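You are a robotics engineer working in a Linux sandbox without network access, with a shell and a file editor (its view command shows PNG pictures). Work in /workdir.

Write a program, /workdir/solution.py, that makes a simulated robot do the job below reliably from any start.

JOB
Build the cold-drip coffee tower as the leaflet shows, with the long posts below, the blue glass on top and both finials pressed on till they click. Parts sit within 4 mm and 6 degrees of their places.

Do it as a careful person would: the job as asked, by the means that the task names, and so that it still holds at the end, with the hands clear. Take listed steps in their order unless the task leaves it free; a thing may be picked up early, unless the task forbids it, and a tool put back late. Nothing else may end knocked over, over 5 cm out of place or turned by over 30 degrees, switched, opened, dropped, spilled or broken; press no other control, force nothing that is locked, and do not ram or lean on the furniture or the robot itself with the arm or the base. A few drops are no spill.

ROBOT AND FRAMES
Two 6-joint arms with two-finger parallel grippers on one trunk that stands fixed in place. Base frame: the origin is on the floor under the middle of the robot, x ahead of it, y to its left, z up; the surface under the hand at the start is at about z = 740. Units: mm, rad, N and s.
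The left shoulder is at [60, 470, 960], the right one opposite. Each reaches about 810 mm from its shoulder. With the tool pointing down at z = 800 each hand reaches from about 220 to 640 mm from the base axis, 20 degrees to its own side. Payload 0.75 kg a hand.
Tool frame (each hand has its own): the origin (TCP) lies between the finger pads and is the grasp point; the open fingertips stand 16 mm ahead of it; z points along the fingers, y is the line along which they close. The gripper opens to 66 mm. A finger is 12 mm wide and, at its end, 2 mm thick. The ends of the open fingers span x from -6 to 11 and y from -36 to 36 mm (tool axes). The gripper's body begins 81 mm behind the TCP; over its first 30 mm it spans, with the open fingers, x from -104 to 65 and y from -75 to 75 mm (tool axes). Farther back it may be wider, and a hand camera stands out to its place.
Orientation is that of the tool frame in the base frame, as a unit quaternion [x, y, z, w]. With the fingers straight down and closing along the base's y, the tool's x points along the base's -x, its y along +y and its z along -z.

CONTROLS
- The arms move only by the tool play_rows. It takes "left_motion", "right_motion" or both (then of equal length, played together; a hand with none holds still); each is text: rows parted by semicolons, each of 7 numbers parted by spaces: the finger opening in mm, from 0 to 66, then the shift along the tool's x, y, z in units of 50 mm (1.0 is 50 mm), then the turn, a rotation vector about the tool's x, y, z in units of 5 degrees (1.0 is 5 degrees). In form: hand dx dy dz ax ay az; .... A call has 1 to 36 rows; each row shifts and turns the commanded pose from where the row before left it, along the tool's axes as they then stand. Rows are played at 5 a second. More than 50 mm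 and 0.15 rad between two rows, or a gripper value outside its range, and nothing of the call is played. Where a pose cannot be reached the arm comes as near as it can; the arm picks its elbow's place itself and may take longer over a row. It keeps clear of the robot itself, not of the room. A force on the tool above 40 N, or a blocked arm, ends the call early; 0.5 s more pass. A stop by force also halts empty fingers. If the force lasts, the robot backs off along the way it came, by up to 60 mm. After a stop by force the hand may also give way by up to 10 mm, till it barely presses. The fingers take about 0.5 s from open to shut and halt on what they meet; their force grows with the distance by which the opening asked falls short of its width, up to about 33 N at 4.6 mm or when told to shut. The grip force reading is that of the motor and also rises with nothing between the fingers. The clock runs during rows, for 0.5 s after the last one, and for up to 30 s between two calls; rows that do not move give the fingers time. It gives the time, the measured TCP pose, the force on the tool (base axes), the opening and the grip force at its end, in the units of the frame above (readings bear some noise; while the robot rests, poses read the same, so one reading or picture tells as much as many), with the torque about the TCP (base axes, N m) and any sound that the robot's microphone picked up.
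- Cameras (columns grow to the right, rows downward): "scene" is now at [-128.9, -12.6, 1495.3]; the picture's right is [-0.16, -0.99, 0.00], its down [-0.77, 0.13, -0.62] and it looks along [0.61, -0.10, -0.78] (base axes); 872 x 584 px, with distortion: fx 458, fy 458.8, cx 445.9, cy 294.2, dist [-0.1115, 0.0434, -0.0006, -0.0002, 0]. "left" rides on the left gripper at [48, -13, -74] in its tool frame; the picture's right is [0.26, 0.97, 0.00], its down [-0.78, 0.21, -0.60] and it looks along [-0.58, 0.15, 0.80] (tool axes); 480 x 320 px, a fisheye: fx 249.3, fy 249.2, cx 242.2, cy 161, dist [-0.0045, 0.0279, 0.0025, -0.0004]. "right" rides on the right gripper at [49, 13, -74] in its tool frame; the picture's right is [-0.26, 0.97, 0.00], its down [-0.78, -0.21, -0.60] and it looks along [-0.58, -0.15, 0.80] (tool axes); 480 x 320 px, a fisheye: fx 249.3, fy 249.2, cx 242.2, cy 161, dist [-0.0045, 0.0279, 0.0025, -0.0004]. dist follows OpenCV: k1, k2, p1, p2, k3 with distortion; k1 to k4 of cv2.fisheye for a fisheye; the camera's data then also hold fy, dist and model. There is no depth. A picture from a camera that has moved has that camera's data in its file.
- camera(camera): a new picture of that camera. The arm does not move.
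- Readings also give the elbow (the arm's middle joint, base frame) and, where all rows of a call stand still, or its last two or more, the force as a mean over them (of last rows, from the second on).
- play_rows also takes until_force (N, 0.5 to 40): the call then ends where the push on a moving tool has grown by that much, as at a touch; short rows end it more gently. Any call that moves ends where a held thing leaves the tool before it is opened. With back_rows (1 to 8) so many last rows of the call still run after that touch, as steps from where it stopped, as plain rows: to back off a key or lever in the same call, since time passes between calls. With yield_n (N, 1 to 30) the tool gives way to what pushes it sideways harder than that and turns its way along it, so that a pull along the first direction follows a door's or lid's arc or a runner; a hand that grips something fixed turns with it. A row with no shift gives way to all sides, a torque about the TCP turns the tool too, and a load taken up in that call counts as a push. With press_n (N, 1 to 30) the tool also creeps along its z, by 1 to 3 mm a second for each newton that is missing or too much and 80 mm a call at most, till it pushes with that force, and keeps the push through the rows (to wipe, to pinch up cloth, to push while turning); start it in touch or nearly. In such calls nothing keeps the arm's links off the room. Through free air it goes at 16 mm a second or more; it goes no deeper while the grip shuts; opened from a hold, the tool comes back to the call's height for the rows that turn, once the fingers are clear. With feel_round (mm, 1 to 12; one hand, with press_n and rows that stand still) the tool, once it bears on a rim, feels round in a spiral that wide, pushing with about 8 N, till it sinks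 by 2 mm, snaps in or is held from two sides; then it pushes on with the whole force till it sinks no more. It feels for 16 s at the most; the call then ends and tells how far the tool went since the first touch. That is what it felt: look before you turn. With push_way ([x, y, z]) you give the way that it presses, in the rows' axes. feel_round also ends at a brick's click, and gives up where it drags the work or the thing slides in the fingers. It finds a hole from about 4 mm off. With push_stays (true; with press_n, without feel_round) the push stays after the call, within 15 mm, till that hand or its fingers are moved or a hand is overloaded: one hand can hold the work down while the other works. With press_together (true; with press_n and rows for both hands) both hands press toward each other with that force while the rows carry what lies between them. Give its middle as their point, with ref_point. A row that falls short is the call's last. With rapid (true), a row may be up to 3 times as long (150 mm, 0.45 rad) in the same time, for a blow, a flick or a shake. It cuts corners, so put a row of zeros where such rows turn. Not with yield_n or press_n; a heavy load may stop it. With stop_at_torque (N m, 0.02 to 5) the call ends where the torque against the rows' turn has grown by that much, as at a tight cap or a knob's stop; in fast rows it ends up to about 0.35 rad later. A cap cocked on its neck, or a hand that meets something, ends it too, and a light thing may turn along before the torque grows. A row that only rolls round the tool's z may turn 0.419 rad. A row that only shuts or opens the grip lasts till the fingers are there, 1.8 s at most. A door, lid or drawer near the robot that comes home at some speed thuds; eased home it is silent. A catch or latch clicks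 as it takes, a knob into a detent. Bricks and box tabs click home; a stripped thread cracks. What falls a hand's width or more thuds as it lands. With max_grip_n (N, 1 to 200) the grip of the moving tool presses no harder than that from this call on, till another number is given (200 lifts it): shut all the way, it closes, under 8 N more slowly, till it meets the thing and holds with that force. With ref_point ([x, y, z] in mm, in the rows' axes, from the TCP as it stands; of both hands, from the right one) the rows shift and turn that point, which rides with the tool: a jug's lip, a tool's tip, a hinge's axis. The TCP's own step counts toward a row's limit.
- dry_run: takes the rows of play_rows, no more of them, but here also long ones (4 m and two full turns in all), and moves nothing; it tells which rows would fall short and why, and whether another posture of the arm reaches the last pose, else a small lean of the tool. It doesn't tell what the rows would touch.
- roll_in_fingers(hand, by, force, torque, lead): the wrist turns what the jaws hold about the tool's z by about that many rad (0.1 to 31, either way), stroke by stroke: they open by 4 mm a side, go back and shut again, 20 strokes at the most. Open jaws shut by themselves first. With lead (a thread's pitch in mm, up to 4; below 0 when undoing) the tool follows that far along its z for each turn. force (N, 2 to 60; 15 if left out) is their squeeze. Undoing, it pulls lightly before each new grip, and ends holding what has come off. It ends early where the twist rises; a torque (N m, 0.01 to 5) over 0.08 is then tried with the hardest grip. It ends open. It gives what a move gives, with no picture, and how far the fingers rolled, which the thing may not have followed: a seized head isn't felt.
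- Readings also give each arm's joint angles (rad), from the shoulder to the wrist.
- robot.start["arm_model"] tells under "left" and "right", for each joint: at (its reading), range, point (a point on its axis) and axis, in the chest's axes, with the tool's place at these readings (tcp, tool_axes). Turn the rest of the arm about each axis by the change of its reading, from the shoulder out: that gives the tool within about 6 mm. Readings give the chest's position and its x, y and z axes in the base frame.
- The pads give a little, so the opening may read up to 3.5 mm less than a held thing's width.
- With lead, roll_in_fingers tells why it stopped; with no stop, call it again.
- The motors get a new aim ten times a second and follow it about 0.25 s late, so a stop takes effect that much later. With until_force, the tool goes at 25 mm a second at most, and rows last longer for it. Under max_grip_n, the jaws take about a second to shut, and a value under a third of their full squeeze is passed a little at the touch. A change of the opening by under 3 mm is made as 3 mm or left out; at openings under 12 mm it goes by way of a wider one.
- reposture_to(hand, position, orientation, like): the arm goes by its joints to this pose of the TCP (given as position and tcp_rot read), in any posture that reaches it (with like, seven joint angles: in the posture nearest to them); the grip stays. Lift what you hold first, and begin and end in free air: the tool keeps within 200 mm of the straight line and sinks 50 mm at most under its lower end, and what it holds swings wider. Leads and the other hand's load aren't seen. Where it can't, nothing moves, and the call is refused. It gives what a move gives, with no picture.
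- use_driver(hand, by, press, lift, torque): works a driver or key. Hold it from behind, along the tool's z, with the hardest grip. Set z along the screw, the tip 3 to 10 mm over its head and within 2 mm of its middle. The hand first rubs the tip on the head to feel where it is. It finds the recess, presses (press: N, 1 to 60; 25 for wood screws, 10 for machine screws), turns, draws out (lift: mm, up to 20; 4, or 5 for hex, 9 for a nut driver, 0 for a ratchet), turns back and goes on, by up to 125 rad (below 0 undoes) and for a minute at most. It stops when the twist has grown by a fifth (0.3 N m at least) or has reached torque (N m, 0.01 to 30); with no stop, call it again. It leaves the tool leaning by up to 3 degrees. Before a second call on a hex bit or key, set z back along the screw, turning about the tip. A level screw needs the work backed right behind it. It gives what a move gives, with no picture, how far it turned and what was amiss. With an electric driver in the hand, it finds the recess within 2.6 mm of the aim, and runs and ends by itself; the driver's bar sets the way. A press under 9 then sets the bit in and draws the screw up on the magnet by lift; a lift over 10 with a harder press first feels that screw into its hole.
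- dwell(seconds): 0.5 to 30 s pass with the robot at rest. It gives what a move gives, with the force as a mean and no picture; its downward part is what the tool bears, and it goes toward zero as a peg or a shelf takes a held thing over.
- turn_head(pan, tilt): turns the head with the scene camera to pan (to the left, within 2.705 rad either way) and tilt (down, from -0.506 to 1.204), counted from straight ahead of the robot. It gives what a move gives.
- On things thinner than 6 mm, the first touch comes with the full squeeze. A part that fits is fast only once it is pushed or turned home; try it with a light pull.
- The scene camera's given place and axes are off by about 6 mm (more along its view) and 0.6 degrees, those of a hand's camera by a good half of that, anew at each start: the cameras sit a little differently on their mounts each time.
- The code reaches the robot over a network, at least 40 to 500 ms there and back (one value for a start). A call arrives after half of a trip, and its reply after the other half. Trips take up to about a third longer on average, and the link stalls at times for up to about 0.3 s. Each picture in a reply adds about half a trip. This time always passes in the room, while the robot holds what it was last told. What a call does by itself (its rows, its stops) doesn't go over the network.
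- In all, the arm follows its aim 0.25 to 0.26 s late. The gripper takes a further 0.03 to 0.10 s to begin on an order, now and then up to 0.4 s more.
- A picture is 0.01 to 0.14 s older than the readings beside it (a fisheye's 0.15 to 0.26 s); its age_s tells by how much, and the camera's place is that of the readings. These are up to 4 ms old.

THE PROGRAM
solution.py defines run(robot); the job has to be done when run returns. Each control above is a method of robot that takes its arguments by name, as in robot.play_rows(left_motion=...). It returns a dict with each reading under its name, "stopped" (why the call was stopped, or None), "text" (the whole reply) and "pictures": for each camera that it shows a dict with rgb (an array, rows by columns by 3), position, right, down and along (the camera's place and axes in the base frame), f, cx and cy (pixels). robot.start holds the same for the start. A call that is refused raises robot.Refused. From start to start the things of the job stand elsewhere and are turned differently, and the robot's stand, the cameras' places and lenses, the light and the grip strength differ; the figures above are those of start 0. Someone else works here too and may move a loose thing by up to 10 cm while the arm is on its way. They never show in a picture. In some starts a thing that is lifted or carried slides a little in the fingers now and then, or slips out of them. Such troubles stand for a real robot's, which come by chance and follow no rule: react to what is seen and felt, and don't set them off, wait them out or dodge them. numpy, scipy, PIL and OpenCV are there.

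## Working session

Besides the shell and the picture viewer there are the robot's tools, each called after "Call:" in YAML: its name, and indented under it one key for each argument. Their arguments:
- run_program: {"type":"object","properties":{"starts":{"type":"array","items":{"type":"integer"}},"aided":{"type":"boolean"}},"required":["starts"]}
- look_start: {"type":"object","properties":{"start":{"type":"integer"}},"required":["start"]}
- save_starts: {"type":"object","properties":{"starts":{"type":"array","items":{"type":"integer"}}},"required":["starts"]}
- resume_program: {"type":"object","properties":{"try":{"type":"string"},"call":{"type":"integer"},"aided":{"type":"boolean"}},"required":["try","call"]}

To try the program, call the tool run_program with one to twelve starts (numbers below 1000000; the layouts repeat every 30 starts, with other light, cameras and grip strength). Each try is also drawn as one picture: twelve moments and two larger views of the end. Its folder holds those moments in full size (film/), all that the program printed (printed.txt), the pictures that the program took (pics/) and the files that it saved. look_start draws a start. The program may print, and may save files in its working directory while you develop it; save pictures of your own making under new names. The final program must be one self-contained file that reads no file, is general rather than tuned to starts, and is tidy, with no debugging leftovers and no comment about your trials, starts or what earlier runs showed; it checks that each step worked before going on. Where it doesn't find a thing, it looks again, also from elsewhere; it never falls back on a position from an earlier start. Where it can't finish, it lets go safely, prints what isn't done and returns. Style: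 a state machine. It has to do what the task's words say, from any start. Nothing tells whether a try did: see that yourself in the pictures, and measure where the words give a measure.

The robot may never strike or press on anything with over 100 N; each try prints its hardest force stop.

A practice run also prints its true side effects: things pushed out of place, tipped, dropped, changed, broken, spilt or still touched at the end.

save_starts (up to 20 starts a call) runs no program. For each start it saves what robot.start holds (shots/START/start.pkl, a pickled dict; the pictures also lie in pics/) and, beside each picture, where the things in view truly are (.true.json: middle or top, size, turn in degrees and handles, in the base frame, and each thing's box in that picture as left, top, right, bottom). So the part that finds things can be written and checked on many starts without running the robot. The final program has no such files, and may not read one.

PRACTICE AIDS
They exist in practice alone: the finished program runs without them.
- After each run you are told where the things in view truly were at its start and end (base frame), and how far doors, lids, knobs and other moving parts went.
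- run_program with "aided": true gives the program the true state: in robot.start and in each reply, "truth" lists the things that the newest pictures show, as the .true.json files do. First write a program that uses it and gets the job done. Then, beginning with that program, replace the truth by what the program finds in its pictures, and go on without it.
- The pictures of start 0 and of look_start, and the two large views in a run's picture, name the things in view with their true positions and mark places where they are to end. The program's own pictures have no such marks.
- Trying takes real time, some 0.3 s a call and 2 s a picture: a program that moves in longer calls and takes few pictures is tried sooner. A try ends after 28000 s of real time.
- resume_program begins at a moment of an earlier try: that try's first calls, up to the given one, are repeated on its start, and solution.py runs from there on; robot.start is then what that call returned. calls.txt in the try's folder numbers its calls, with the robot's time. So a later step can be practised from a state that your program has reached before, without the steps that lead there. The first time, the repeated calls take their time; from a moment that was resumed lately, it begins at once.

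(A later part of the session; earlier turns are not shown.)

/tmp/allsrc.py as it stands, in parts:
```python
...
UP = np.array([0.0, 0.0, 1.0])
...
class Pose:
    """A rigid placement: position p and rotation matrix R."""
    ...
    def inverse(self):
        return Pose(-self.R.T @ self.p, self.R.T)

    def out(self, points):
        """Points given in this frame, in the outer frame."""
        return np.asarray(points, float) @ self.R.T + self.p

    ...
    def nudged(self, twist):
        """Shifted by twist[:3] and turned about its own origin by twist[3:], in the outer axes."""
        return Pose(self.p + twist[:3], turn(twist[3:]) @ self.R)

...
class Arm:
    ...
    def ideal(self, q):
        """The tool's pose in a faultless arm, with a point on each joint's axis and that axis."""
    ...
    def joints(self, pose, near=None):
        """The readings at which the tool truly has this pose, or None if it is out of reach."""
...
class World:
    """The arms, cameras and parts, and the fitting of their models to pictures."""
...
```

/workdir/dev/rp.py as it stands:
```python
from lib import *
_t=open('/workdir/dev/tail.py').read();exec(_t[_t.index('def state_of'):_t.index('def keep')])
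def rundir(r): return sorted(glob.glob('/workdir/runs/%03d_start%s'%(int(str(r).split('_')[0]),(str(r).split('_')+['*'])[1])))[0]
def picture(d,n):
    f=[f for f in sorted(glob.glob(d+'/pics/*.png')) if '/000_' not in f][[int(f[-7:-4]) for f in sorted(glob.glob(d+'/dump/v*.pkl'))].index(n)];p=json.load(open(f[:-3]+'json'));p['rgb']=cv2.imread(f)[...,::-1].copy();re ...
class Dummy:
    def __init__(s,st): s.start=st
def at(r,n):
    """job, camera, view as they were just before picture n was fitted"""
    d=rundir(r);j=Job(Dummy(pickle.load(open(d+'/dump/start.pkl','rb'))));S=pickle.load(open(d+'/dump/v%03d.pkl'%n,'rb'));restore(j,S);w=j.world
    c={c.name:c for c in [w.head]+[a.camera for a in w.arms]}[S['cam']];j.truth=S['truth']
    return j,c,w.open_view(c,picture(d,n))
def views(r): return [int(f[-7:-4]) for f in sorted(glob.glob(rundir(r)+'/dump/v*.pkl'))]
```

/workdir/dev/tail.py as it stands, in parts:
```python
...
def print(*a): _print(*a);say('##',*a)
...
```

Call:
resume_program:
  try: "016_start19"
  call: 204
  aided: true

```text
start 19: the program ran to its end; ended at 497 s after 131 calls; force stops 0; side effects: none; picture: runs/017_start19/film.png
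truly, at the start (base frame, mm): iron tower base middle [521.0, 15.0, 759.0], turned 172.0 degrees; long post middle [532.0, 325.0, 817.0], turned -94.0 degrees; short post middle [526.0, 226.0, 797.0], turned -94.0 degrees; wooden bridge middle [319.0, 366.0, 746.0], turned -77.0 degrees; long post middle [529.0, 276.0, 817.0], turned -94.0 degrees; short post middle [522.0, 176.0, 797.0], turned -94.0 degrees; wooden bridge middle [430.0, 260.0, 746.0], turned -90.0 degrees; small carafe middle [531.0, -200.0, 778.0], turned 6.0 degrees; amber brewing glass middle [315.0, -69.0, 769.0], turned 42.0 degrees; stemmed filter middle [471.0, -97.0, 774.0], turned -97.0 degrees; blue water glass middle [491.0, -295.0, 780.0], turned 47.0 degrees; wooden lid middle [372.0, -167.0, 755.0], turned -33.0 degrees; brass finial middle [366.0, 92.0, 752.0], turned 42.0 degrees; brass finial middle [603.0, 222.0, 752.0], turned -11.0 degrees; peg board middle [527.0, 251.0, 752.0], turned -94.0 degrees
truly, at the end (base frame, mm): iron tower base middle [521.0, 15.0, 759.0], turned 172.0 degrees; long post middle [453.0, 24.0, 827.0], turned -116.0 degrees; short post middle [588.0, 6.0, 924.0], turned -127.0 degrees; wooden bridge middle [520.0, 15.0, 955.0], turned 173.0 degrees; long post middle [589.0, 6.0, 827.0], turned 148.0 degrees; short post middle [453.0, 23.0, 924.0], turned -103.0 degrees; wooden bridge middle [521.0, 14.0, 871.0], turned -8.0 degrees; small carafe middle [521.0, 15.0, 798.0], turned 72.0 degrees; amber brewing glass middle [521.0, 15.0, 886.0], turned 70.0 degrees; stemmed filter middle [522.0, 14.0, 895.0], turned -44.0 degrees; blue water glass middle [491.0, -295.0, 780.0], turned 47.0 degrees; wooden lid middle [372.0, -167.0, 755.0], turned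 -33.0 degrees; brass finial middle [366.0, 92.0, 752.0], turned 42.0 degrees; brass finial middle [603.0, 222.0, 752.0], turned -11.0 degrees; coffee tower leaflet middle [801.0, -242.0, 873.0], turned -92.0 degrees; peg board middle [529.0, 250.0, 752.0], turned -93.0 degrees
```

```bash
cd /workdir; cat runs/017_start19/out.txt | cut -c1-200 | grep -v '^LOOK_AH\|^CHOOSE\|^TAKE_ST'
```

```text
INSPECT [5] call 204 t 0 real 405 
   205 look L filte 88 | err [-5.2 -6.5 -0.2] tilt 0 | mean 87 of 13 finge:52
   206 look R filte 74 | err [-5.2 -6.7 -0.3] tilt 0 | mean 94 of 10 
   seated filter [ 0.1 -0.2  0.3] lean 0.1
   207 look S filte 46 | err [-5.1 -6.8 -0.3] tilt 0 | mean 91 of 15 filte:46
APPROACH [6] call 207 t 0 real 416 short post left pitch 55 w 19 side 1 stop None at [522.2 218.7 749.8]
   208 336s mv L to [478. 237. 841.] err [ 1.2 -1.5 -0.4] dq [ 0  3 -8  0  8 -2] F [ 1 -1  3] w 35.5 g 0
   209 look L short 95 | err [-3.9 -6.5  0.3] tilt 0 | mean 93 of 9 
   210 338s mv L to [500. 227. 823.] err [-1.5 -0.6 -0.8] dq [ 1  0  3 -7  2  8] F [-4  2  4] w 35.5 g 0
   211 look L short 97 | err [-4.  -6.6  0.3] tilt 0 | mean 93 of 9 
   212 340s mv L to [518. 219. 809.] err [ 1.4 -0.1  0.9] dq [ -3   1  -2 -15  -2  11] F [-5  3  3] w 35.5 g 0
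GRASP [6] call 212 t 340 real 438 
   214 344s mv L to [521. 219. 852.] err [-0.7 -0.7  1.1] dq [ 1 -4  2 -6  1  7] F [ 6 -2 -5] w 18.1 g 34
   215 look L short 77 off [-64.  221.7 -84.8] (230.7) sig [1.  0.4 0.3] lean 1.9 inhand [ 0.7  0.1 -1.3] | err [-4.9 -6.7 -0.3] tilt 0 | mean 91 of 8 
CARRY [6] call 215 t 344 real 450 
   216 347s mv R to [555. -80. 957.] err [ 1.7 -0.2  2. ] dq [  0   1  -9 -10   2  -2] F [-8 -5 -1] w 65.9 g 0
   217 352s mv L to [582.  -1. 977.] err [-2.  -2.5 -1.6] dq [ 5  2  3  7 -5 -4] F [-5  4  0] w 18.1 g 33
ALIGN [6] call 217 t 352 real 473 
   218 look L short 66 off [-4.8 -1.7 37.3] (5.1) sig [0.6 0.8 0.5] lean 0.5 inhand [ 0.7  0.  -1.8] | err [-5.8 -5.8  0.8] tilt 2 | mean 89 of 5 
   219 look R short 46 off [-3.6 -3.2 37. ] (4.8) sig [0.3 0.4 0.3] lean 0.8 inhand [ 0.7  0.2 -1.2] | err [-5.4 -6.5  0.5] tilt 2 | mean 88 of 12 short:46
   220 355s mv L to [582.  -0. 966.] err [-0.7 -1.6  3.7] dq [  1  -2  -4  11   2 -11] F [-3  2  2] w 18.1 g 33
   221 look L short 62 off [-1.8 -1.  30. ] (2.0) sig [0.3 0.4 0.3] lean 0.3 inhand [ 0.7  0.1 -1.2] | err [-5.3 -6.6 -0.5] tilt 1 | mean 89 of 6 
   222 look R short 71 off [-1.1 -1.5 30.2] (1.8) sig [0.3 0.4 0.2] lean 0.9 inhand [ 0.7  0.2 -1.1] | err [-5.  -6.8 -0.3] tilt 1 | mean 93 of 12 
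   223 358s mv L to [582.  -0. 959.] err [-0.3  0.1 -1.8] dq [ 0  2  0 -2  3  1] F [-7  5  0] w 18.1 g 32
   224 look L short 59 off [-1.7  0.9 19. ] (1.9) sig [0.3 0.4 0.4] lean 0.3 inhand [ 0.7  0.2 -1.1] | err [-5.  -7.   0.5] tilt 0 | mean 87 of 5 short:59
   225 look R short 80 off [-1.4  0.6 18.8] (1.5) sig [0.3 0.4 0.2] lean 0.1 inhand [ 0.8  0.2 -1. ] | err [-4.9 -7.1  0.3] tilt 0 | mean 93 of 12 
   226 361s mv L to [582.  -0. 958.] err [-0.2  0.  -2. ] dq [ 1  2  2  0 -3  1] F [-4  2  1] w 18.1 g 33
   227 look L short 62 off [-1.4  0.6 18.8] (1.5) sig [0.3 0.4 0.4] lean 0.1 inhand [ 0.8  0.1 -1. ] | err [-5.9 -7.1  0.3] tilt 0 | mean 86 of 5 
   228 look R short 84 off [-1.3  0.5 18.5] (1.4) sig [0.2 0.4 0.2] lean 0.1 inhand [ 0.8  0.2 -1. ] | err [-5.8 -7.2  0. ] tilt 0 | mean 93 of 12 
   229 364s mv L to [582.  -0. 959.] err [-0.3 -0.3 -2.3] dq [ 1  2  4  3 -6  0] F [-6  4  0] w 18.1 g 33
   230 look L short 61 off [-1.7  0.6 17.9] (1.8) sig [0.3 0.4 0.3] lean 0.1 inhand [ 0.8  0.1 -1. ] | err [-6.1 -7.2 -0.6] tilt 0 | mean 88 of 5 
   231 look R short 86 off [-1.4  0.4 18. ] (1.5) sig [0.2 0.3 0.2] lean 0.0 inhand [ 0.8  0.1 -1. ] | err [-6.  -7.3 -0.5] tilt 0 | mean 93 of 12 
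   232 367s mv L to [582.   0. 958.] err [-0.5 -0.5 -1.5] dq [ 2  1  4  1 -6  2] F [-4  3  0] w 18.1 g 34
   233 look L short 61 off [-1.7  0.5 17.7] (1.8) sig [0.3 0.4 0.3] lean 0.1 inhand [ 0.8  0.1 -1. ] | err [-6.2 -7.3  0.2] tilt 0 | mean 89 of 5 
   234 look R short 83 off [-1.5  0.3 17.7] (1.5) sig [0.2 0.3 0.2] lean 0.1 inhand [ 0.8  0.1 -1. ] | err [-6.  -7.4  0.2] tilt 0 | mean 92 of 12 
INSERT [6] call 234 t 367 real 528 
   235 370s mv L to [582.   0. 948.] err [ 0.4 -0.9  4.9] dq [  0  -2 -11 -10   9   8] F [0 1 2] w 18.1 g 33
   236 look L short 63 off [-1.6  1.3 15.2] (2.1) sig [0.6 0.8 0.4] lean 0.9 inhand [ 0.9  0.  -1.6] | err [-5.8 -7.   0.7] tilt 0 | mean 90 of 5 
   237 look R short 75 off [-0.5  0.3 14.5] (0.6) sig [0.3 0.5 0.2] lean 0.2 inhand [ 0.9  0.1 -1.1] | err [-5.3 -7.4 -0. ] tilt 0 | mean 92 of 12 
WITHDRAW [6] call 237 t 370 real 540 
   238 373s mv L to [581.   0. 967.] err [-0.2  0.5 -1.8] dq [ -2   2   1  11   5 -13] F [ 1 -1 -4] w 18.1 g 33
ALIGN [6] call 238 t 373 real 548 
   239 look L short 63 off [-3.5  2.6 26.9] (4.3) sig [0.7 0.8 0.4] lean 1.0 inhand [ 1.   0.  -1.7] | err [-6.5 -6.8  0.4] tilt 0 | mean 89 of 6 
   240 look R short 78 off [-2.1  1.3 26.8] (2.5) sig [0.3 0.5 0.2] lean 0.2 inhand [ 0.9  0.2 -1.1] | err [-5.9 -7.3 -0.7] tilt 0 | mean 93 of 12 
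   241 376s mv L to [581.  -1. 966.] err [ 0.9  2.1 -1.6] dq [-4  2 -2 -2  9  4] F [-8  6  0] w 18.1 g 32
   242 look L short 59 off [-1.1  2.7 26.3] (2.9) sig [0.3 0.5 0.3] lean 0.5 inhand [ 1.   0.1 -1.2] | err [-5.4 -7.2 -0.2] tilt 1 | mean 89 of 6 short:59
   243 look R short 77 off [-0.8  2.5 26.4] (2.7) sig [0.3 0.4 0.2] lean 0.5 inhand [ 0.9  0.2 -1. ] | err [-5.3 -7.4 -0.1] tilt 0 | mean 93 of 12 
   244 379s mv L to [581.  -0. 959.] err [ 0.3 -0.3  3.5] dq [ -1  -1 -10   0  11   0] F [1 0 1] w 18.1 g 33
   245 look L short 60 off [-1.   0.4 24.3] (1.1) sig [0.3 0.4 0.4] lean 0.1 inhand [ 1.   0.1 -1.1] | err [-5.9 -7.3 -0.2] tilt 0 | mean 88 of 5 
   246 look R short 81 off [-0.8  0.3 24.1] (0.9) sig [0.3 0.4 0.2] lean 0.1 inhand [ 0.9  0.2 -1. ] | err [-5.7 -7.4 -0.4] tilt 0 | mean 93 of 12 
INSERT [6] call 246 t 379 real 577 
   247 382s mv L to [581.  -0. 948.] err [ 0.2 -0.6  1.8] dq [-1  1 -6  2  6 -5] F [ 0 -1  2] w 18.1 g 33
   248 look L short 64 off [-1.7  0.9 12.3] (1.9) sig [0.6 0.8 0.4] lean 0.8 inhand [ 1.   0.1 -1.6] | err [-6.2 -7.4  0.8] tilt 0 | mean 89 of 5 
   249 look R short 77 off [-0.8 -0.2 11.9] (0.8) sig [0.3 0.5 0.2] lean 0.2 inhand [ 0.9  0.1 -1.1] | err [-5.8 -7.9  0.4] tilt 0 | mean 93 of 12 
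   250 386s mv L to [581.  -0. 936.] err [-0.1 -0.9  2.7] dq [ 0 -1 -5  2  5 -6] F [2 0 2] w 18.1 g 33
   251 look L short 64 off [-1.9  1.4  0.5] (2.4) sig [0.6 0.8 0.4] lean 1.0 inhand [ 0.9  0.  -1.6] | err [-5.3 -6.9 -0. ] tilt 0 | mean 86 of 5 
   252 look R short 70 off [-0.7  0.2  0.2] (0.8) sig [0.3 0.5 0.2] lean 0.2 inhand [ 0.9  0.1 -1.2] | err [-4.9 -7.3 -0.3] tilt 0 | mean 92 of 12 
RELEASE [6] call 252 t 386 real 621 
   254 390s mv L to [557.  37. 969.] err [0.3 0.7 1.5] dq [ -2  -2   0   5   4 -10] F [ 9 -5 -2] w 36.3 g 0
INSPECT [6] call 254 t 390 real 633 
   255 look L short 97 | err [-5.8 -7.2  0.2] tilt 0 | mean 98 of 7 
   256 look R short 91 | err [-5.2 -7.8  0.2] tilt 0 | mean 92 of 12 
   seated short post [-0.3 -0.  -1.3] lean 0.4
   257 look S short 94 | err [-5.1 -7.8  0.2] tilt 0 | mean 93 of 15 
APPROACH [7] call 257 t 390 real 642 short post left pitch 20 w 19 side -1 stop None at [519.  168.9 749.8]
   258 397s mv L to [503. 179. 862.] err [-0.6 -1.   0.3] dq [ 1 -1  0  7  1 -6] F [1 1 3] w 36.3 g 0
   259 look L short 95 | err [-4.  -7.2  0.3] tilt 0 | mean 90 of 8 
   260 399s mv L to [512. 173. 834.] err [-1.6  1.1 -0.7] dq [ 0  0  0  1 10  1] F [-6  4  2] w 36.3 g 0
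   261 look L short 93 | err [-4.  -7.3  0.4] tilt 0 | mean 92 of 7 
   262 402s mv L to [519. 168. 811.] err [-0.7  0.3 -0.1] dq [ 0 -3  7  0 -7 -3] F [-7  4  2] w 36.3 g 0
GRASP [7] call 262 t 402 real 663 
   264 405s mv L to [520. 168. 853.] err [ 1.1 -1.1 -0.9] dq [  0   3   0   1 -10  -1] F [ 0  0 -5] w 18.5 g 32
   265 look L short 52 off [ 73.6 149.7 -87.4] (166.8) sig [0.6 0.3 0.5] lean 3.1 inhand [ 0.7 -0.1 -0.6] | err [-5.2 -6.6 -1. ] tilt 1 | mean 83 of 8 short:52
CARRY [7] call 265 t 405 real 675 
   266 408s mv R to [393. -94. 977.] err [1.6 1.5 3.5] dq [  0   0 -11  -5   3   9] F [ 6  4 -1] w 65.9 g 0
   267 411s mv L to [449.  16. 978.] err [-1.1 -0.8  1.8] dq [ 4 -1 -4 -4  4  4] F [-1  1  2] w 18.5 g 33
ALIGN [7] call 267 t 411 real 689 
   268 look L short 44 off [-1.4  0.  41.2] (1.4) sig [0.4 0.4 0.5] lean 0.5 inhand [ 0.6 -0.1 -0.6] | err [-6.4 -5.6 -0.3] tilt 2 | mean 90 of 11 short:44
   269 look R short 87 off [-1.8  0.3 41.2] (1.8) sig [0.3 0.3 0.3] lean 0.3 inhand [ 0.2 -0.  -0.4] | err [-6.2 -5.8  0.7] tilt 2 | mean 88 of 15 finge:28
   270 414s mv L to [448.  16. 967.] err [ 0.3 -1.  -1.5] dq [ 1  7 -7 -1  3  1] F [ 4 -5  3] w 18.5 g 33
   271 look L short 40 off [-1.2 -0.1 25.7] (1.2) sig [0.3 0.3 0.4] lean 0.3 inhand [ 0.1 -0.  -0.4] | err [-5.6 -6.2  0.2] tilt 2 | mean 88 of 10 short:40
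   272 look R short 91 off [-1.4  0.1 25.7] (1.4) sig [0.3 0.3 0.3] lean 0.8 inhand [-0.2  0.  -0.3] | err [-5.4 -6.3  0.2] tilt 2 | mean 87 of 15 finge:26
   273 417s mv L to [448.  16. 960.] err [ 0.3  0.2 -1.2] dq [ 0  5 -5 -2  5 -2] F [  9 -12   0] w 18.5 g 33
   274 look L short 39 off [-0.5  1.  20.7] (1.1) sig [0.3 0.3 0.3] lean 0.2 inhand [-0.2  0.  -0.3] | err [-6.  -6.2  0.2] tilt 2 | mean 88 of 11 short:39
   275 look R short 73 off [-0.7  1.2 20.8] (1.4) sig [0.3 0.3 0.3] lean 0.7 inhand [-0.4  0.  -0.2] | err [-5.9 -6.3 -0.7] tilt 2 | mean 87 of 15 finge:16
   276 420s mv L to [448.  16. 959.] err [-0.5  0.2  0.3] dq [-1 -3  3  4 -1 -4] F [  7 -10   1] w 18.5 g 33
   277 look L short 41 off [-1.5  0.7 20.8] (1.7) sig [0.3 0.3 0.3] lean 0.2 inhand [-0.4  0.  -0.2] | err [-5.9 -6.2 -0.7] tilt 1 | mean 90 of 10 short:41
   278 look R short 74 off [-1.6  0.8 20.9] (1.8) sig [0.2 0.3 0.3] lean 0.4 inhand [-0.5  0.1 -0.1] | err [-5.8 -6.3 -0.6] tilt 1 | mean 87 of 15 finge:8
   279 423s mv L to [448.  16. 960.] err [ 1.3 -0.6 -2.1] dq [ -2   3   3   1 -10  -2] F [ 1 -2  1] w 18.5 g 33
   280 look L short 39 off [ 0.9  0.1 19.4] (0.9) sig [0.3 0.3 0.3] lean 0.3 inhand [-0.5  0.1 -0.1] | err [-5.8 -6.8 -0.1] tilt 0 | mean 89 of 10 short:39
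   281 look R short 88 off [ 0.7  0.2 19.4] (0.8) sig [0.2 0.3 0.2] lean 0.1 inhand [-0.6  0.1 -0.1] | err [-5.7 -6.8 -0.1] tilt 0 | mean 88 of 15 finge:25
INSERT [7] call 281 t 423 real 733 
   282 426s mv L to [448.  16. 949.] err [ 0.6 -0.4 -3.7] dq [ -1   3   8   0 -14   2] F [ 2 -4  2] w 18.5 g 33
   283 look L short 39 off [-0.6  0.6  6.4] (0.9) sig [1.6 1.6 1.1] lean 0.1 inhand [-0.6  0.1 -0.1] | err [-5.  -6.4 -0.1] tilt 0 | mean 88 of 10 short:39
   284 look R short 98 off [-0.4  0.9  6.7] (1.0) sig [0.4 0.6 0.5] lean 0.8 inhand [-1.1  0.1 -0.3] | err [-4.7 -6.6  0.2] tilt 0 | mean 93 of 14 
   285 430s mv L to [447.  17. 937.] err [ 0.4 -0.   0.6] dq [ 0 -1  0 -3 -1  6] F [  8 -10   0] w 18.5 g 33
   286 look L short 31 off [-0.6  0.7 -0.2] (0.9) sig [1.7 1.7 1.2] lean 0.2 inhand [-1.1  0.1 -0.3] | err [-5.3 -6.3  0.3] tilt 1 | mean 87 of 10 short:31
   287 look R short 90 off [-0.4  0.7 -0.1] (0.8) sig [0.5 0.8 0.5] lean 0.2 inhand [-1.1  0.1 -0.3] | err [-5.3 -6.3  0.4] tilt 1 | mean 87 of 15 finge:0
RELEASE [7] call 287 t 430 real 773 
   289 435s mv L to [433.  30. 989.] err [-0.6 -1.   1.3] dq [  1  -6   7   3 -11   0] F [ 3 -2 -2] w 36.6 g 0
INSPECT [7] call 289 t 435 real 782 
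   290 look L short 89 | err [-5.3 -6.9  0.5] tilt 0 | mean 87 of 12 filte:53
   291 look R short 92 | err [-5.2 -6.9  0.5] tilt 0 | mean 92 of 15 
   seated short post [-0.6 -0.  -1. ] lean 0.1
   292 look S short 85 | err [-5.3 -6.9  0.5] tilt 0 | mean 93 of 14 
APPROACH [8] call 292 t 435 real 791 bridge left pitch 30 w 28 side 0 stop None at [315.5 359.9 740. ]
   293 444s mv L to [332. 283. 807.] err [ 0.3  1.7 -0.3] dq [-1 -1  5 -6 -3  1] F [ 1 -2  2] w 44.4 g 0
   294 look L bridg 86 | err [-3.4 -6.2  0. ] tilt 0 | mean 91 of 3 
   295 446s mv L to [329. 297. 781.] err [ 0.8 -0.1  0.7] dq [-1 -1 -2 -1  2 -3] F [ 1 -2  2] w 44.4 g 0
   296 look L bridg 93 | err [-3.4 -6.3  0. ] tilt 0 | mean 96 of 3 
   297 448s mv L to [327. 310. 759.] err [-0.4  0.1  0.1] dq [ 2  0  1 -2  1  6] F [ 2 -4  6] w 44.4 g 0
GRASP [8] call 297 t 448 real 816 
   299 452s mv L to [325. 309. 784.] err [ 0.2 -0.1  0.3] dq [-2  0 -1  3  1  1] F [ 4 -3 -4] w 27.0 g 33
   300 look L bridg 66 off [-198.5  351.8 -183.9] (433.9) sig [0.8 0.8 0.4] lean 1.0 inhand [-88.5  -1.4  49.8] | err [-1.2 -6.6  0.9] tilt 0 | mean 81 of 3 
CARRY [8] call 300 t 452 real 826 
   301 455s mv R to [ 541.  -90. 1002.] err [-1.4 -2.8 -1. ] dq [ -5 -22  49   8 -12 -32] F [-11  -4  -1] w 65.9 g 0
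   302 460s mv L to [ 465.   16. 1013.] err [ 0.6 -0.6 -2.5] dq [ -1   0   8   1 -11   5] F [-1  1  1] w 27.0 g 33
ALIGN [8] call 302 t 460 real 845 
   303 look L bridg 72 off [ 0.3 -0.1 43.4] (0.4) sig [0.6 0.3 0.5] lean 0.3 inhand [-88.4  -1.2  49.9] | err [-5.5 -8.4  0.2] tilt 1 | mean 82 of 9 finge:21
   304 look R bridg 95 off [-0.2 -0.  43.4] (0.3) sig [0.5 0.3 0.3] lean 0.4 inhand [-88.   -1.2  49.8] | err [-5.9 -8.4  1.2] tilt 1 | mean 86 of 10 finge:14
   305 464s mv L to [ 465.   16. 1002.] err [-1.4 -0.7 -5.7] dq [ 2  5  8  3 -4 -2] F [-4  6 -2] w 27.0 g 33
   306 look L bridg 70 off [-1.9 -0.5 28.6] (2.2) sig [0.4 0.3 0.4] lean 0.5 inhand [-88.   -1.2  49.8] | err [-5.5 -7.9  0.4] tilt 1 | mean 89 of 7 
   307 look R bridg 73 off [-1.8 -0.5 28.6] (2.0) sig [0.3 0.3 0.2] lean 0.3 inhand [-88.1  -1.1  49.8] | err [-5.4 -7.9  0.4] tilt 1 | mean 85 of 10 finge:29
   308 466s mv L to [465.  16. 995.] err [ 0.7 -0.6  1.3] dq [ 1  3 -8 -3  3  3] F [ 2 -4  3] w 27.0 g 33
   309 look L bridg 66 off [ 0.3 -0.1 28.1] (0.5) sig [0.4 0.3 0.4] lean 0.2 inhand [-88.1  -1.1  49.8] | err [-5.4 -8.5  0.9] tilt 1 | mean 87 of 8 
   310 look R bridg 66 off [ 0.3 -0.1 28.1] (0.5) sig [0.3 0.3 0.2] lean 0.2 inhand [-88.   -1.1  49.8] | err [-5.4 -8.4  0.9] tilt 1 | mean 85 of 10 finge:33
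INSERT [8] call 310 t 466 real 871 
   311 470s mv L to [466.  16. 984.] err [-0.1 -0.8 -0.2] dq [ 0  3 -4  2  1  1] F [ 4 -7  3] w 27.0 g 33
   312 look L bridg 66 off [-1.6 -0.  16.4] (1.7) sig [0.6 0.3 0.5] lean 0.7 inhand [-87.3  -1.2  49. ] | err [-7.2 -7.4  1.2] tilt 1 | mean 88 of 9 
   313 look R bridg 71 off [-0.6 -0.1 15.8] (0.7) sig [0.3 0.3 0.2] lean 0.3 inhand [-87.9  -1.1  49.5] | err [-6.2 -7.4  1.6] tilt 1 | mean 84 of 10 finge:26
   314 474s mv L to [466.  15. 966.] err [0.8 0.  5.5] dq [ -1  -3 -12   3   9   1] F [ 1 -1  2] w 27.0 g 32
   315 look L bridg 64 off [-0.6  0.2  4.1] (0.7) sig [0.6 0.3 0.4] lean 0.4 inhand [-87.   -1.1  48.7] | err [-7.1 -8.   0.9] tilt 1 | mean 91 of 10 
   316 look R bridg 82 off [0.3 0.2 3.9] (0.4) sig [0.4 0.3 0.2] lean 0.8 inhand [-87.6  -1.1  49. ] | err [-6.3 -7.8  0.7] tilt 1 | mean 83 of 11 finge:29
WITHDRAW [8] call 316 t 474 real 919 
   317 478s mv L to [ 467.   15. 1002.] err [-0.6 -0.  -1.9] dq [-1 -1  6  6 -3  0] F [-5  8 -3] w 27.0 g 33
ALIGN [8] call 317 t 478 real 934 
   318 look L bridg 77 off [-0.4  0.3 32. ] (0.6) sig [0.5 0.3 0.5] lean 0.8 inhand [-87.9  -0.9  49.7] | err [-6.  -6.9  0.8] tilt 1 | mean 92 of 8 
   319 look R bridg 90 off [-0.5  0.2 32.2] (0.7) sig [0.4 0.3 0.2] lean 0.9 inhand [-87.9  -0.9  49.6] | err [-6.2 -7.   1. ] tilt 1 | mean 83 of 11 finge:26
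   320 480s mv L to [ 466.   14. 1002.] err [0.2 0.2 2.7] dq [ 0 -6  4 -2 -4 -3] F [-7 11 -4] w 27.0 g 33
   321 look L bridg 78 off [-0.2 -0.4 36.8] (0.7) sig [0.4 0.3 0.4] lean 0.4 inhand [-87.9  -0.8  49.7] | err [-6.  -7.6  0.6] tilt 1 | mean 95 of 8 
   322 look R bridg 93 off [-0.3 -0.4 36.8] (0.8) sig [0.4 0.3 0.2] lean 0.4 inhand [-87.9  -0.8  49.7] | err [-6.  -7.6  0.6] tilt 1 | mean 86 of 10 finge:34
   323 483s mv L to [465.  14. 995.] err [0.2 0.1 2.6] dq [ 0 -4  0  0 -1 -4] F [ 2 -3  2] w 27.0 g 33
   324 look L bridg 78 off [-0.6 -0.5 29.4] (1.0) sig [0.4 0.3 0.4] lean 0.3 inhand [-87.9  -0.8  49.7] | err [-5.3 -7.7  1.2] tilt 0 | mean 92 of 8 
   325 look R bridg 63 off [-0.5 -0.5 29.2] (0.9) sig [0.3 0.3 0.2] lean 0.3 inhand [-87.9  -0.8  49.7] | err [-5.2 -7.6  1. ] tilt 0 | mean 82 of 11 finge:29
INSERT [8] call 325 t 483 real 957 
   326 487s mv L to [465.  14. 984.] err [ 0.2  0.3 -0. ] dq [ 0 -1  1 -1 -1 -1] F [-2  2  1] w 27.0 g 33
   327 look L bridg 78 off [-0.3  0.4 16.3] (0.6) sig [0.5 0.3 0.4] lean 0.2 inhand [-88.   -0.7  49.8] | err [-5.1 -7.1  1.1] tilt 0 | mean 87 of 10 
   328 look R bridg 63 off [-0.2  0.4 16.1] (0.5) sig [0.4 0.3 0.2] lean 0.3 inhand [-88.   -0.7  49.8] | err [-4.9 -7.1  0.9] tilt 0 | mean 85 of 11 finge:29
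   329 491s mv L to [465.  14. 967.] err [0.4 0.2 2.7] dq [-2 -5  1  3 -2  0] F [ 1 -2  2] w 26.6 g 32
   330 look L bridg 84 off [-0.3  0.1  1.5] (0.4) sig [0.5 0.3 0.4] lean 0.4 inhand [-88.1  -0.7  49.7] | err [-5.  -7.4  0.3] tilt 0 | mean 90 of 10 
   331 look R bridg 80 off [-0.3  0.2  1.5] (0.3) sig [0.4 0.3 0.2] lean 0.5 inhand [-88.   -0.6  49.7] | err [-5.  -7.3  1.3] tilt 0 | mean 86 of 11 finge:29
RELEASE [8] call 331 t 491 real 989 
   333 496s mv L to [ 438.   17. 1016.] err [0.6 0.5 1.9] dq [-2  0 -6  2  5 -1] F [ 2 -4 -2] w 43.7 g 0
INSPECT [8] call 333 t 496 real 998 
   334 look L bridg 82 | err [-5.2 -7.1  0.3] tilt 0 | mean 94 of 10 
   335 look R bridg 76 | err [-5.  -7.   0.3] tilt 0 | mean 90 of 10 
   seated bridge [-0.8  0.3 -0.5] lean 0.1
END real 1003 /workdir/runs/017_start19 True
```

```bash
cd /workdir && cat > dev/mv.py <<'E'
from rp import *
from scipy.optimize import least_squares
def load(runs):
    M=[]
    for r in runs: M+=pickle.load(open(rundir(r)+'/dump/moves.pkl','rb'))
    return M
def chain(M,name,st):
    w=World(st);arm=[a for a in w.arms if a.name==name][0];M=[m for m in M if m['arm']==name]
    A=Pose(*M[0]['aim0']);out=[]
    for m in M:
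        a0=Pose(*m['aim0']).inverse();P=[A*(a0*Pose(*p)) for p in m['poses']];A=P[-1];out.append(dict(m,P=P))
    return arm,out
def grav(arm,q):
    tool, points, axes = arm.ideal(q)
    masses = ((0.79, 0.33 * points[1] + 0.67 * points[2], 2), (0.85, 0.3 * points[2] + 0.7 * points[3], 3),(0.7, (points[3] + tool.p) / 2, 6))
    return sum(9.81e-3 * mass * (np.cross(UP, point - points) * axes).sum(1) * (np.arange(6) < joints) for mass, point, joints in masses)
def tau(arm,m):
    tool,points,axes=arm.ideal(m['q'])
    return np.cross(axes,tool.p-points)@np.array(m['F'])/1000+axes@np.array(m['T'])
if __name__=='__main__':
    st=pickle.load(open(rundir(16)+'/dump/start.pkl','rb'))
    M=load([16,17]);arm,C=chain(M,'left',st)
    def res(x):
        X=Pose((500,0,900)).nudged(x[:6]*[1,1,1,.002,.002,.002])*Pose((-500,0,-900));R=[]
        for m in C:
            qa=arm.joints(X*m['P'][-1],m['q']);R.append((qa-m['q'])*1e3+x[6:12]*tau(arm,m)+x[12:18]*grav(arm,m['q']))
        return np.ravel(R)
    f=least_squares(res,np.zeros(18),loss='soft_l1');print(f.x.reshape(3,6),f.fun.reshape(-1,6).std(0))
    X=Pose((500,0,900)).nudged(f.x[:6]*[1,1,1,.002,.002,.002])*Pose((-500,0,-900))
    np.set_printoptions(precision=1,suppress=True,linewidth=220,formatter={'float':lambda v:'%6.1f'%v})
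    for m in C[30:]:
        qa=arm.joints(X*m['P'][-1],m['q'])
        print(m['n'],'%2d'%len(m['P']),'mv',np.clip((m['q']-m['q0'])*1e3,-99,99),'lead',(qa-m['q'])*1e3+f.x[12:18]*grav(arm,m['q']),'way',''.join('+' if v>.9 else '-' if v<-.9 else '.' for v in m['way']),'G',grav(arm,m['q'])[1:5])
E
cd dev; export OMP_NUM_THREADS=1; python3 mv.py
```

```text
[[  4.75   2.94   0.6   -2.94   1.21   4.89]
 [  1.23   2.15   4.25   0.4   -1.61 -24.75]
 [-95.83   0.83   2.43  18.58   7.21   0.  ]] [ 2.69 11.68  4.88  4.16  4.81  4.95]
156  5 mv [   0.0  -45.0   -3.0   -2.0   51.0    5.0] lead [   3.1  -32.1   -7.1  -11.4   -0.2   16.3] way +---++ G [   8.5    3.6   -0.0    0.3]
159 21 mv [ -99.0   -3.0  -99.0  -99.0   99.0   99.0] lead [   0.9    5.7  -16.8    0.2    5.6    2.1] way ++--++ G [   9.1    4.2    0.1    0.4]
162  5 mv [  -3.0   12.3   10.9   15.0  -25.8   -2.7] lead [  -3.1    3.5   -1.5    2.9    2.3   -6.8] way -+++-- G [   9.1    4.2    0.1    0.4]
165  5 mv [  -4.4   12.3    0.5    8.4   -8.5  -15.9] lead [  -0.5    4.0    0.6   -2.9    3.4   -0.3] way -+++-- G [   9.1    4.1    0.0    0.4]
168  7 mv [   0.3   16.1    5.7   -7.2  -17.5    3.6] lead [   4.1    3.2    5.7   -4.2   -1.0    2.4] way +++--+ G [   9.1    4.1    0.0    0.4]
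171  8 mv [  -0.4   16.8   14.0    1.3  -25.9   -2.5] lead [   3.2    4.5    4.8    0.4   -2.7    3.5] way ++++-. G [   9.2    4.1    0.0    0.4]
174  2 mv [  -0.9   10.5  -11.7    0.1    9.9   -1.2] lead [   3.2   -0.5    4.8    0.4   -5.7    3.5] way ++++-. G [   9.2    4.1    0.0    0.4]
175  7 mv [   4.0  -99.0   99.0  -10.0  -30.0   12.0] lead [   1.4  -29.2    8.4    2.8   -1.1   -4.7] way +-+--+ G [   8.3    4.1    0.0    0.4]
187 11 mv [ -99.0   42.0  -99.0   99.0   99.0  -99.0] lead [  -0.6    4.1   -9.6   -1.2    9.8    3.8] way -+-++- G [   8.4    4.0   -0.3    0.2]
208 15 mv [  66.7  -99.0   99.0  -99.0  -99.0   99.0] lead [  -1.0    1.3   11.0  -11.6   -6.0   12.0] way .++--+ G [   5.8    2.4    0.0    0.6]
210  4 mv [ -10.2   92.9  -90.4  -28.4    1.4   22.6] lead [  -3.9    2.9   -8.7   -4.1   -3.1    3.0] way -+--.+ G [   6.3    2.4    0.0    0.6]
212  4 mv [ -14.6   78.1  -94.5  -18.2   10.5    6.8] lead [  -0.1    1.8   -5.8    9.5    2.1   -8.9] way -+--+- G [   6.7    2.4    0.0    0.6]
213  2 mv [   0.0    0.0   -3.0    8.0    4.0  -12.0] lead [  -0.1    1.8   -2.8    1.5   -1.9    3.1] way -+--+- G [   6.7    2.5    0.0    0.6]
214  8 mv [   2.0  -99.0    9.0   86.0   99.0  -91.0] lead [  -0.4  -20.0    3.4   10.0   -0.2   -9.7] way .-.++- G [   6.5    2.8    0.0    0.6]
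217 17 mv [  99.0   99.0  -99.0   99.0   99.0  -99.0] lead [  -0.5    1.6   -6.6    5.0    7.6   -6.1] way ++--++ G [   9.3    4.3   -0.1    0.5]
220  5 mv [  -4.6   14.4  -13.5   -2.9    5.5   -0.9] lead [  -2.9    4.9   -1.4   -2.7    2.9    3.3] way -+--++ G [   9.3    4.3   -0.1    0.5]
223  5 mv [  -0.8   17.1   -6.8  -19.9    4.9   17.8] lead [  -2.7    2.7   -2.8    1.4    1.2    0.5] way -+--++ G [   9.3    4.2   -0.1    0.4]
226  4 mv [  -0.2    6.1  -11.3   -8.5    5.4    8.5] lead [  -3.2    1.9   -5.3    0.6    5.1    0.1] way -+--++ G [   9.3    4.2   -0.1    0.4]
229  4 mv [   0.1    5.2  -12.3   -8.5    7.1   10.5] lead [  -4.0    1.0   -8.2   -2.6    9.7    0.8] way -+--++ G [   9.3    4.2   -0.1    0.4]
232  4 mv [   0.2    4.6  -11.9   -8.0    6.1    9.9] lead [  -5.1    1.4   -9.2   -1.4   11.7   -1.4] way -+--++ G [   9.3    4.2   -0.1    0.4]
235  5 mv [  -1.3   11.6  -12.2    8.6    0.9  -14.6] lead [  -4.3    3.9    4.5   13.4   -2.5  -13.1] way -+-+-- G [   9.3    4.2   -0.1    0.4]
238  5 mv [  -2.2  -12.6  -23.7  -32.3   37.2   36.4] lead [  -1.0  -32.1   -7.3  -11.8    2.6   12.1] way .---++ G [   9.3    4.3   -0.2    0.4]
241  4 mv [  -0.8   10.1  -25.3  -42.0   16.3   49.8] lead [   4.0   -0.0   -4.5    1.2   -1.5   -3.9] way ++--++ G [   9.3    4.3   -0.1    0.5]
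244  4 mv [   1.6    8.8   -6.8   15.2   -7.0  -19.3] lead [   3.3    1.8   10.8    4.5   -8.2   -6.2] way ++++-- G [   9.3    4.3   -0.1    0.5]
247  7 mv [  -0.1   17.6    7.9   28.5  -21.4  -32.8] lead [   3.0    0.8   12.2    2.3   -7.7   -1.2] way ++++-- G [   9.4    4.2   -0.1    0.4]
250  7 mv [  -0.3   15.3    8.0   33.4  -20.4  -35.6] lead [   0.7    2.6   11.0    1.7   -6.4    0.0] way .+++-- G [   9.4    4.2   -0.1    0.4]
253  2 mv [   0.4    5.5   -9.7  -17.9    1.7   22.5] lead [   0.7    1.6    9.0    9.7   -3.4  -11.0] way .+++-- G [   9.4    4.2   -0.1    0.4]
254  7 mv [ -31.0  -99.0   99.0   99.0  -16.0  -99.0] lead [  -0.1  -26.6    7.7   -1.0   -5.9    2.9] way --++-- G [   8.5    4.1   -0.2    0.4]
258 12 mv [ -48.8  -76.7   99.0  -99.0   99.0   99.0] lead [  -2.4    2.9    8.0   -7.2   -4.9    6.2] way -++--. G [   7.6    3.6    0.0    0.2]
260  5 mv [   0.9   80.4  -36.8   -6.1  -35.6    8.2] lead [   1.6    2.7   -3.2   -2.1  -14.5    0.7] way .+---+ G [   7.8    3.5    0.0    0.2]
262  4 mv [   1.2   66.9  -32.0   -2.5  -47.5   -2.8] lead [   2.4    5.5  -10.4   -2.0   -4.0    3.9] way ++---+ G [   8.0    3.4    0.0    0.3]
263  2 mv [   0.0    2.0   -2.0    0.0   -7.0    2.0] lead [   2.4    3.5   -8.4   -2.0    3.0    1.9] way ++---+ G [   8.1    3.4    0.0    0.3]
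264  8 mv [   1.0  -70.0  -28.0    1.0   91.0    0.0] lead [   2.3  -28.0   -6.2   -2.9    5.1    3.1] way +---++ G [   7.9    3.6    0.0    0.3]
267 12 mv [  99.0   99.0  -99.0  -45.0   99.0   99.0] lead [  -3.9    2.3   10.1    1.1   -8.3   -0.3] way .++--+ G [   8.8    4.0    0.1    0.2]
270  6 mv [  -1.7    6.5   36.5   -0.2  -46.0    0.1] lead [  -2.9  -12.0   15.6    1.0   -9.1   -2.3] way -.+.-. G [   8.8    4.0    0.1    0.2]
273  4 mv [  -0.7   -6.8   32.1   -5.1  -34.7    0.3] lead [  -2.8  -33.9   18.4    0.8  -13.6    3.7] way --+--+ G [   8.8    4.0    0.1    0.2]
276  4 mv [  -0.6   -9.2   18.5    3.4  -21.0   -0.4] lead [  -0.6  -30.0   12.3   -3.9   -9.6    7.4] way .-+--+ G [   8.7    4.0    0.1    0.2]
279  4 mv [  -0.2    6.2   -4.0   -5.5   -9.9    2.6] lead [   3.5   -3.0    1.3   -3.2    0.4    7.5] way ++--.+ G [   8.7    4.0    0.1    0.2]
282  6 mv [   1.2    6.3   31.0   -2.6  -38.0    6.7] lead [   3.4   -4.2    4.8   -2.6    3.3    4.3] way +++--+ G [   8.7    4.0    0.1    0.2]
285  5 mv [  -0.5   -6.2   38.2   -0.9  -47.9    5.6] lead [   0.2  -31.3   13.4    4.4   -9.1   -2.0] way .-++-. G [   8.6    4.0    0.1    0.3]
288  2 mv [  -1.3    4.7   -8.1    4.3    5.2   -0.9] lead [   0.2  -30.3   11.4    1.3   -9.1   -2.0] way .-++-. G [   8.6    4.0    0.1    0.3]
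289  7 mv [   6.0  -99.0    9.0    4.0   89.0    0.0] lead [   2.2  -25.4   -2.7   -1.5    3.8    3.6] way +--++. G [   8.2    4.1    0.1    0.3]
293 26 mv [ -99.0  -21.8   99.0  -99.0   79.6   99.0] lead [  -2.6    3.0    5.6    0.5   -0.2    5.4] way -++--+ G [   6.4    2.4    0.2   -0.3]
295  4 mv [ -17.8   34.5   52.3  -16.4  -90.5   15.5] lead [  -2.6    3.0   10.4   -1.8   -3.6    9.2] way -++--+ G [   6.3    2.1    0.1   -0.3]
297  4 mv [ -12.6   36.1   45.9  -23.5  -78.1   29.8] lead [  -5.2    2.5    8.7    0.1   -4.1    1.8] way -++--+ G [   6.2    1.9    0.1   -0.3]
298  2 mv [   3.0    0.0    2.0    3.0    2.0   -5.0] lead [  -8.2    2.5    6.7   -2.9   -6.1    6.8] way -++--+ G [   6.2    1.9    0.1   -0.3]
299  5 mv [  -1.0  -68.0    3.0   14.0   61.0  -23.0] lead [  -0.9  -21.7   10.7    0.2   -0.7   -0.3] way .-+++- G [   6.1    2.1    0.1   -0.3]
302 22 mv [  99.0   99.0  -99.0  -47.0   99.0  -99.0] lead [  -1.6    2.9   -0.3    0.2    4.2   -1.9] way -++--+ G [   8.8    4.1    0.3    0.2]
305  5 mv [   3.8    5.8   38.5   -8.4  -29.3   13.5] lead [   1.2   -2.2   -3.1   -2.2    1.8    3.6] way +++--+ G [   8.8    4.1    0.3    0.2]
308  4 mv [  -0.5    3.8   -2.2   -9.3   -6.4   11.6] lead [  -2.3   -4.0    7.2    1.5   -2.2    0.2] way .++--+ G [   8.8    4.1    0.3    0.2]
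311  6 mv [  -0.4    2.4   34.3   -0.6  -32.3   11.0] lead [  -3.6   -8.7    7.6   -2.3   -1.8    0.3] way -.+--+ G [   8.8    4.1    0.3    0.2]
314  9 mv [  -0.2    3.2   34.8  -12.9  -37.6   27.7] lead [   1.5    0.4   15.3   -2.5   -9.5    0.4] way .++--+ G [   8.8    4.1    0.3    0.2]
317  9 mv [  -0.7   -0.6  -97.1   21.3   90.7  -43.2] lead [   2.7   -1.9  -13.0   -1.9    7.1   -3.4] way ++-++- G [   8.8    4.1    0.3    0.2]
320  4 mv [   3.4   12.3  -36.3   -9.2   29.7   -9.1] lead [   1.8    3.7  -11.5    1.7    8.2   -0.5] way ++--+- G [   8.9    4.1    0.3    0.2]
323  5 mv [  -1.7    1.5   18.6    0.3  -16.7    7.8] lead [  -2.1    4.0    1.8    1.3    2.2    6.3] way .++.-+ G [   8.9    4.1    0.3    0.2]
326  7 mv [  -1.9    3.9   34.1   -3.5  -30.2   16.3] lead [  -2.8    2.0    0.7    1.3    2.3    5.0] way -++--+ G [   8.9    4.1    0.3    0.2]
329  9 mv [  -1.3    5.1   37.7   -4.3  -39.0   20.6] lead [  -1.1    6.6    1.1   -2.0    3.5    3.9] way .++--+ G [   8.9    4.1    0.3    0.2]
332  2 mv [  -0.4    3.9   -3.7    1.1    2.4   -1.9] lead [  -1.1    4.6    0.1   -2.0    3.5    3.9] way .++--+ G [   8.9    4.0    0.3    0.2]
333  7 mv [  39.0  -87.0  -12.0    2.0   99.0   -2.0] lead [   3.2  -28.0   -1.4    0.3    0.7    0.7] way +--.+- G [   8.5    4.0    0.3    0.2]
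```

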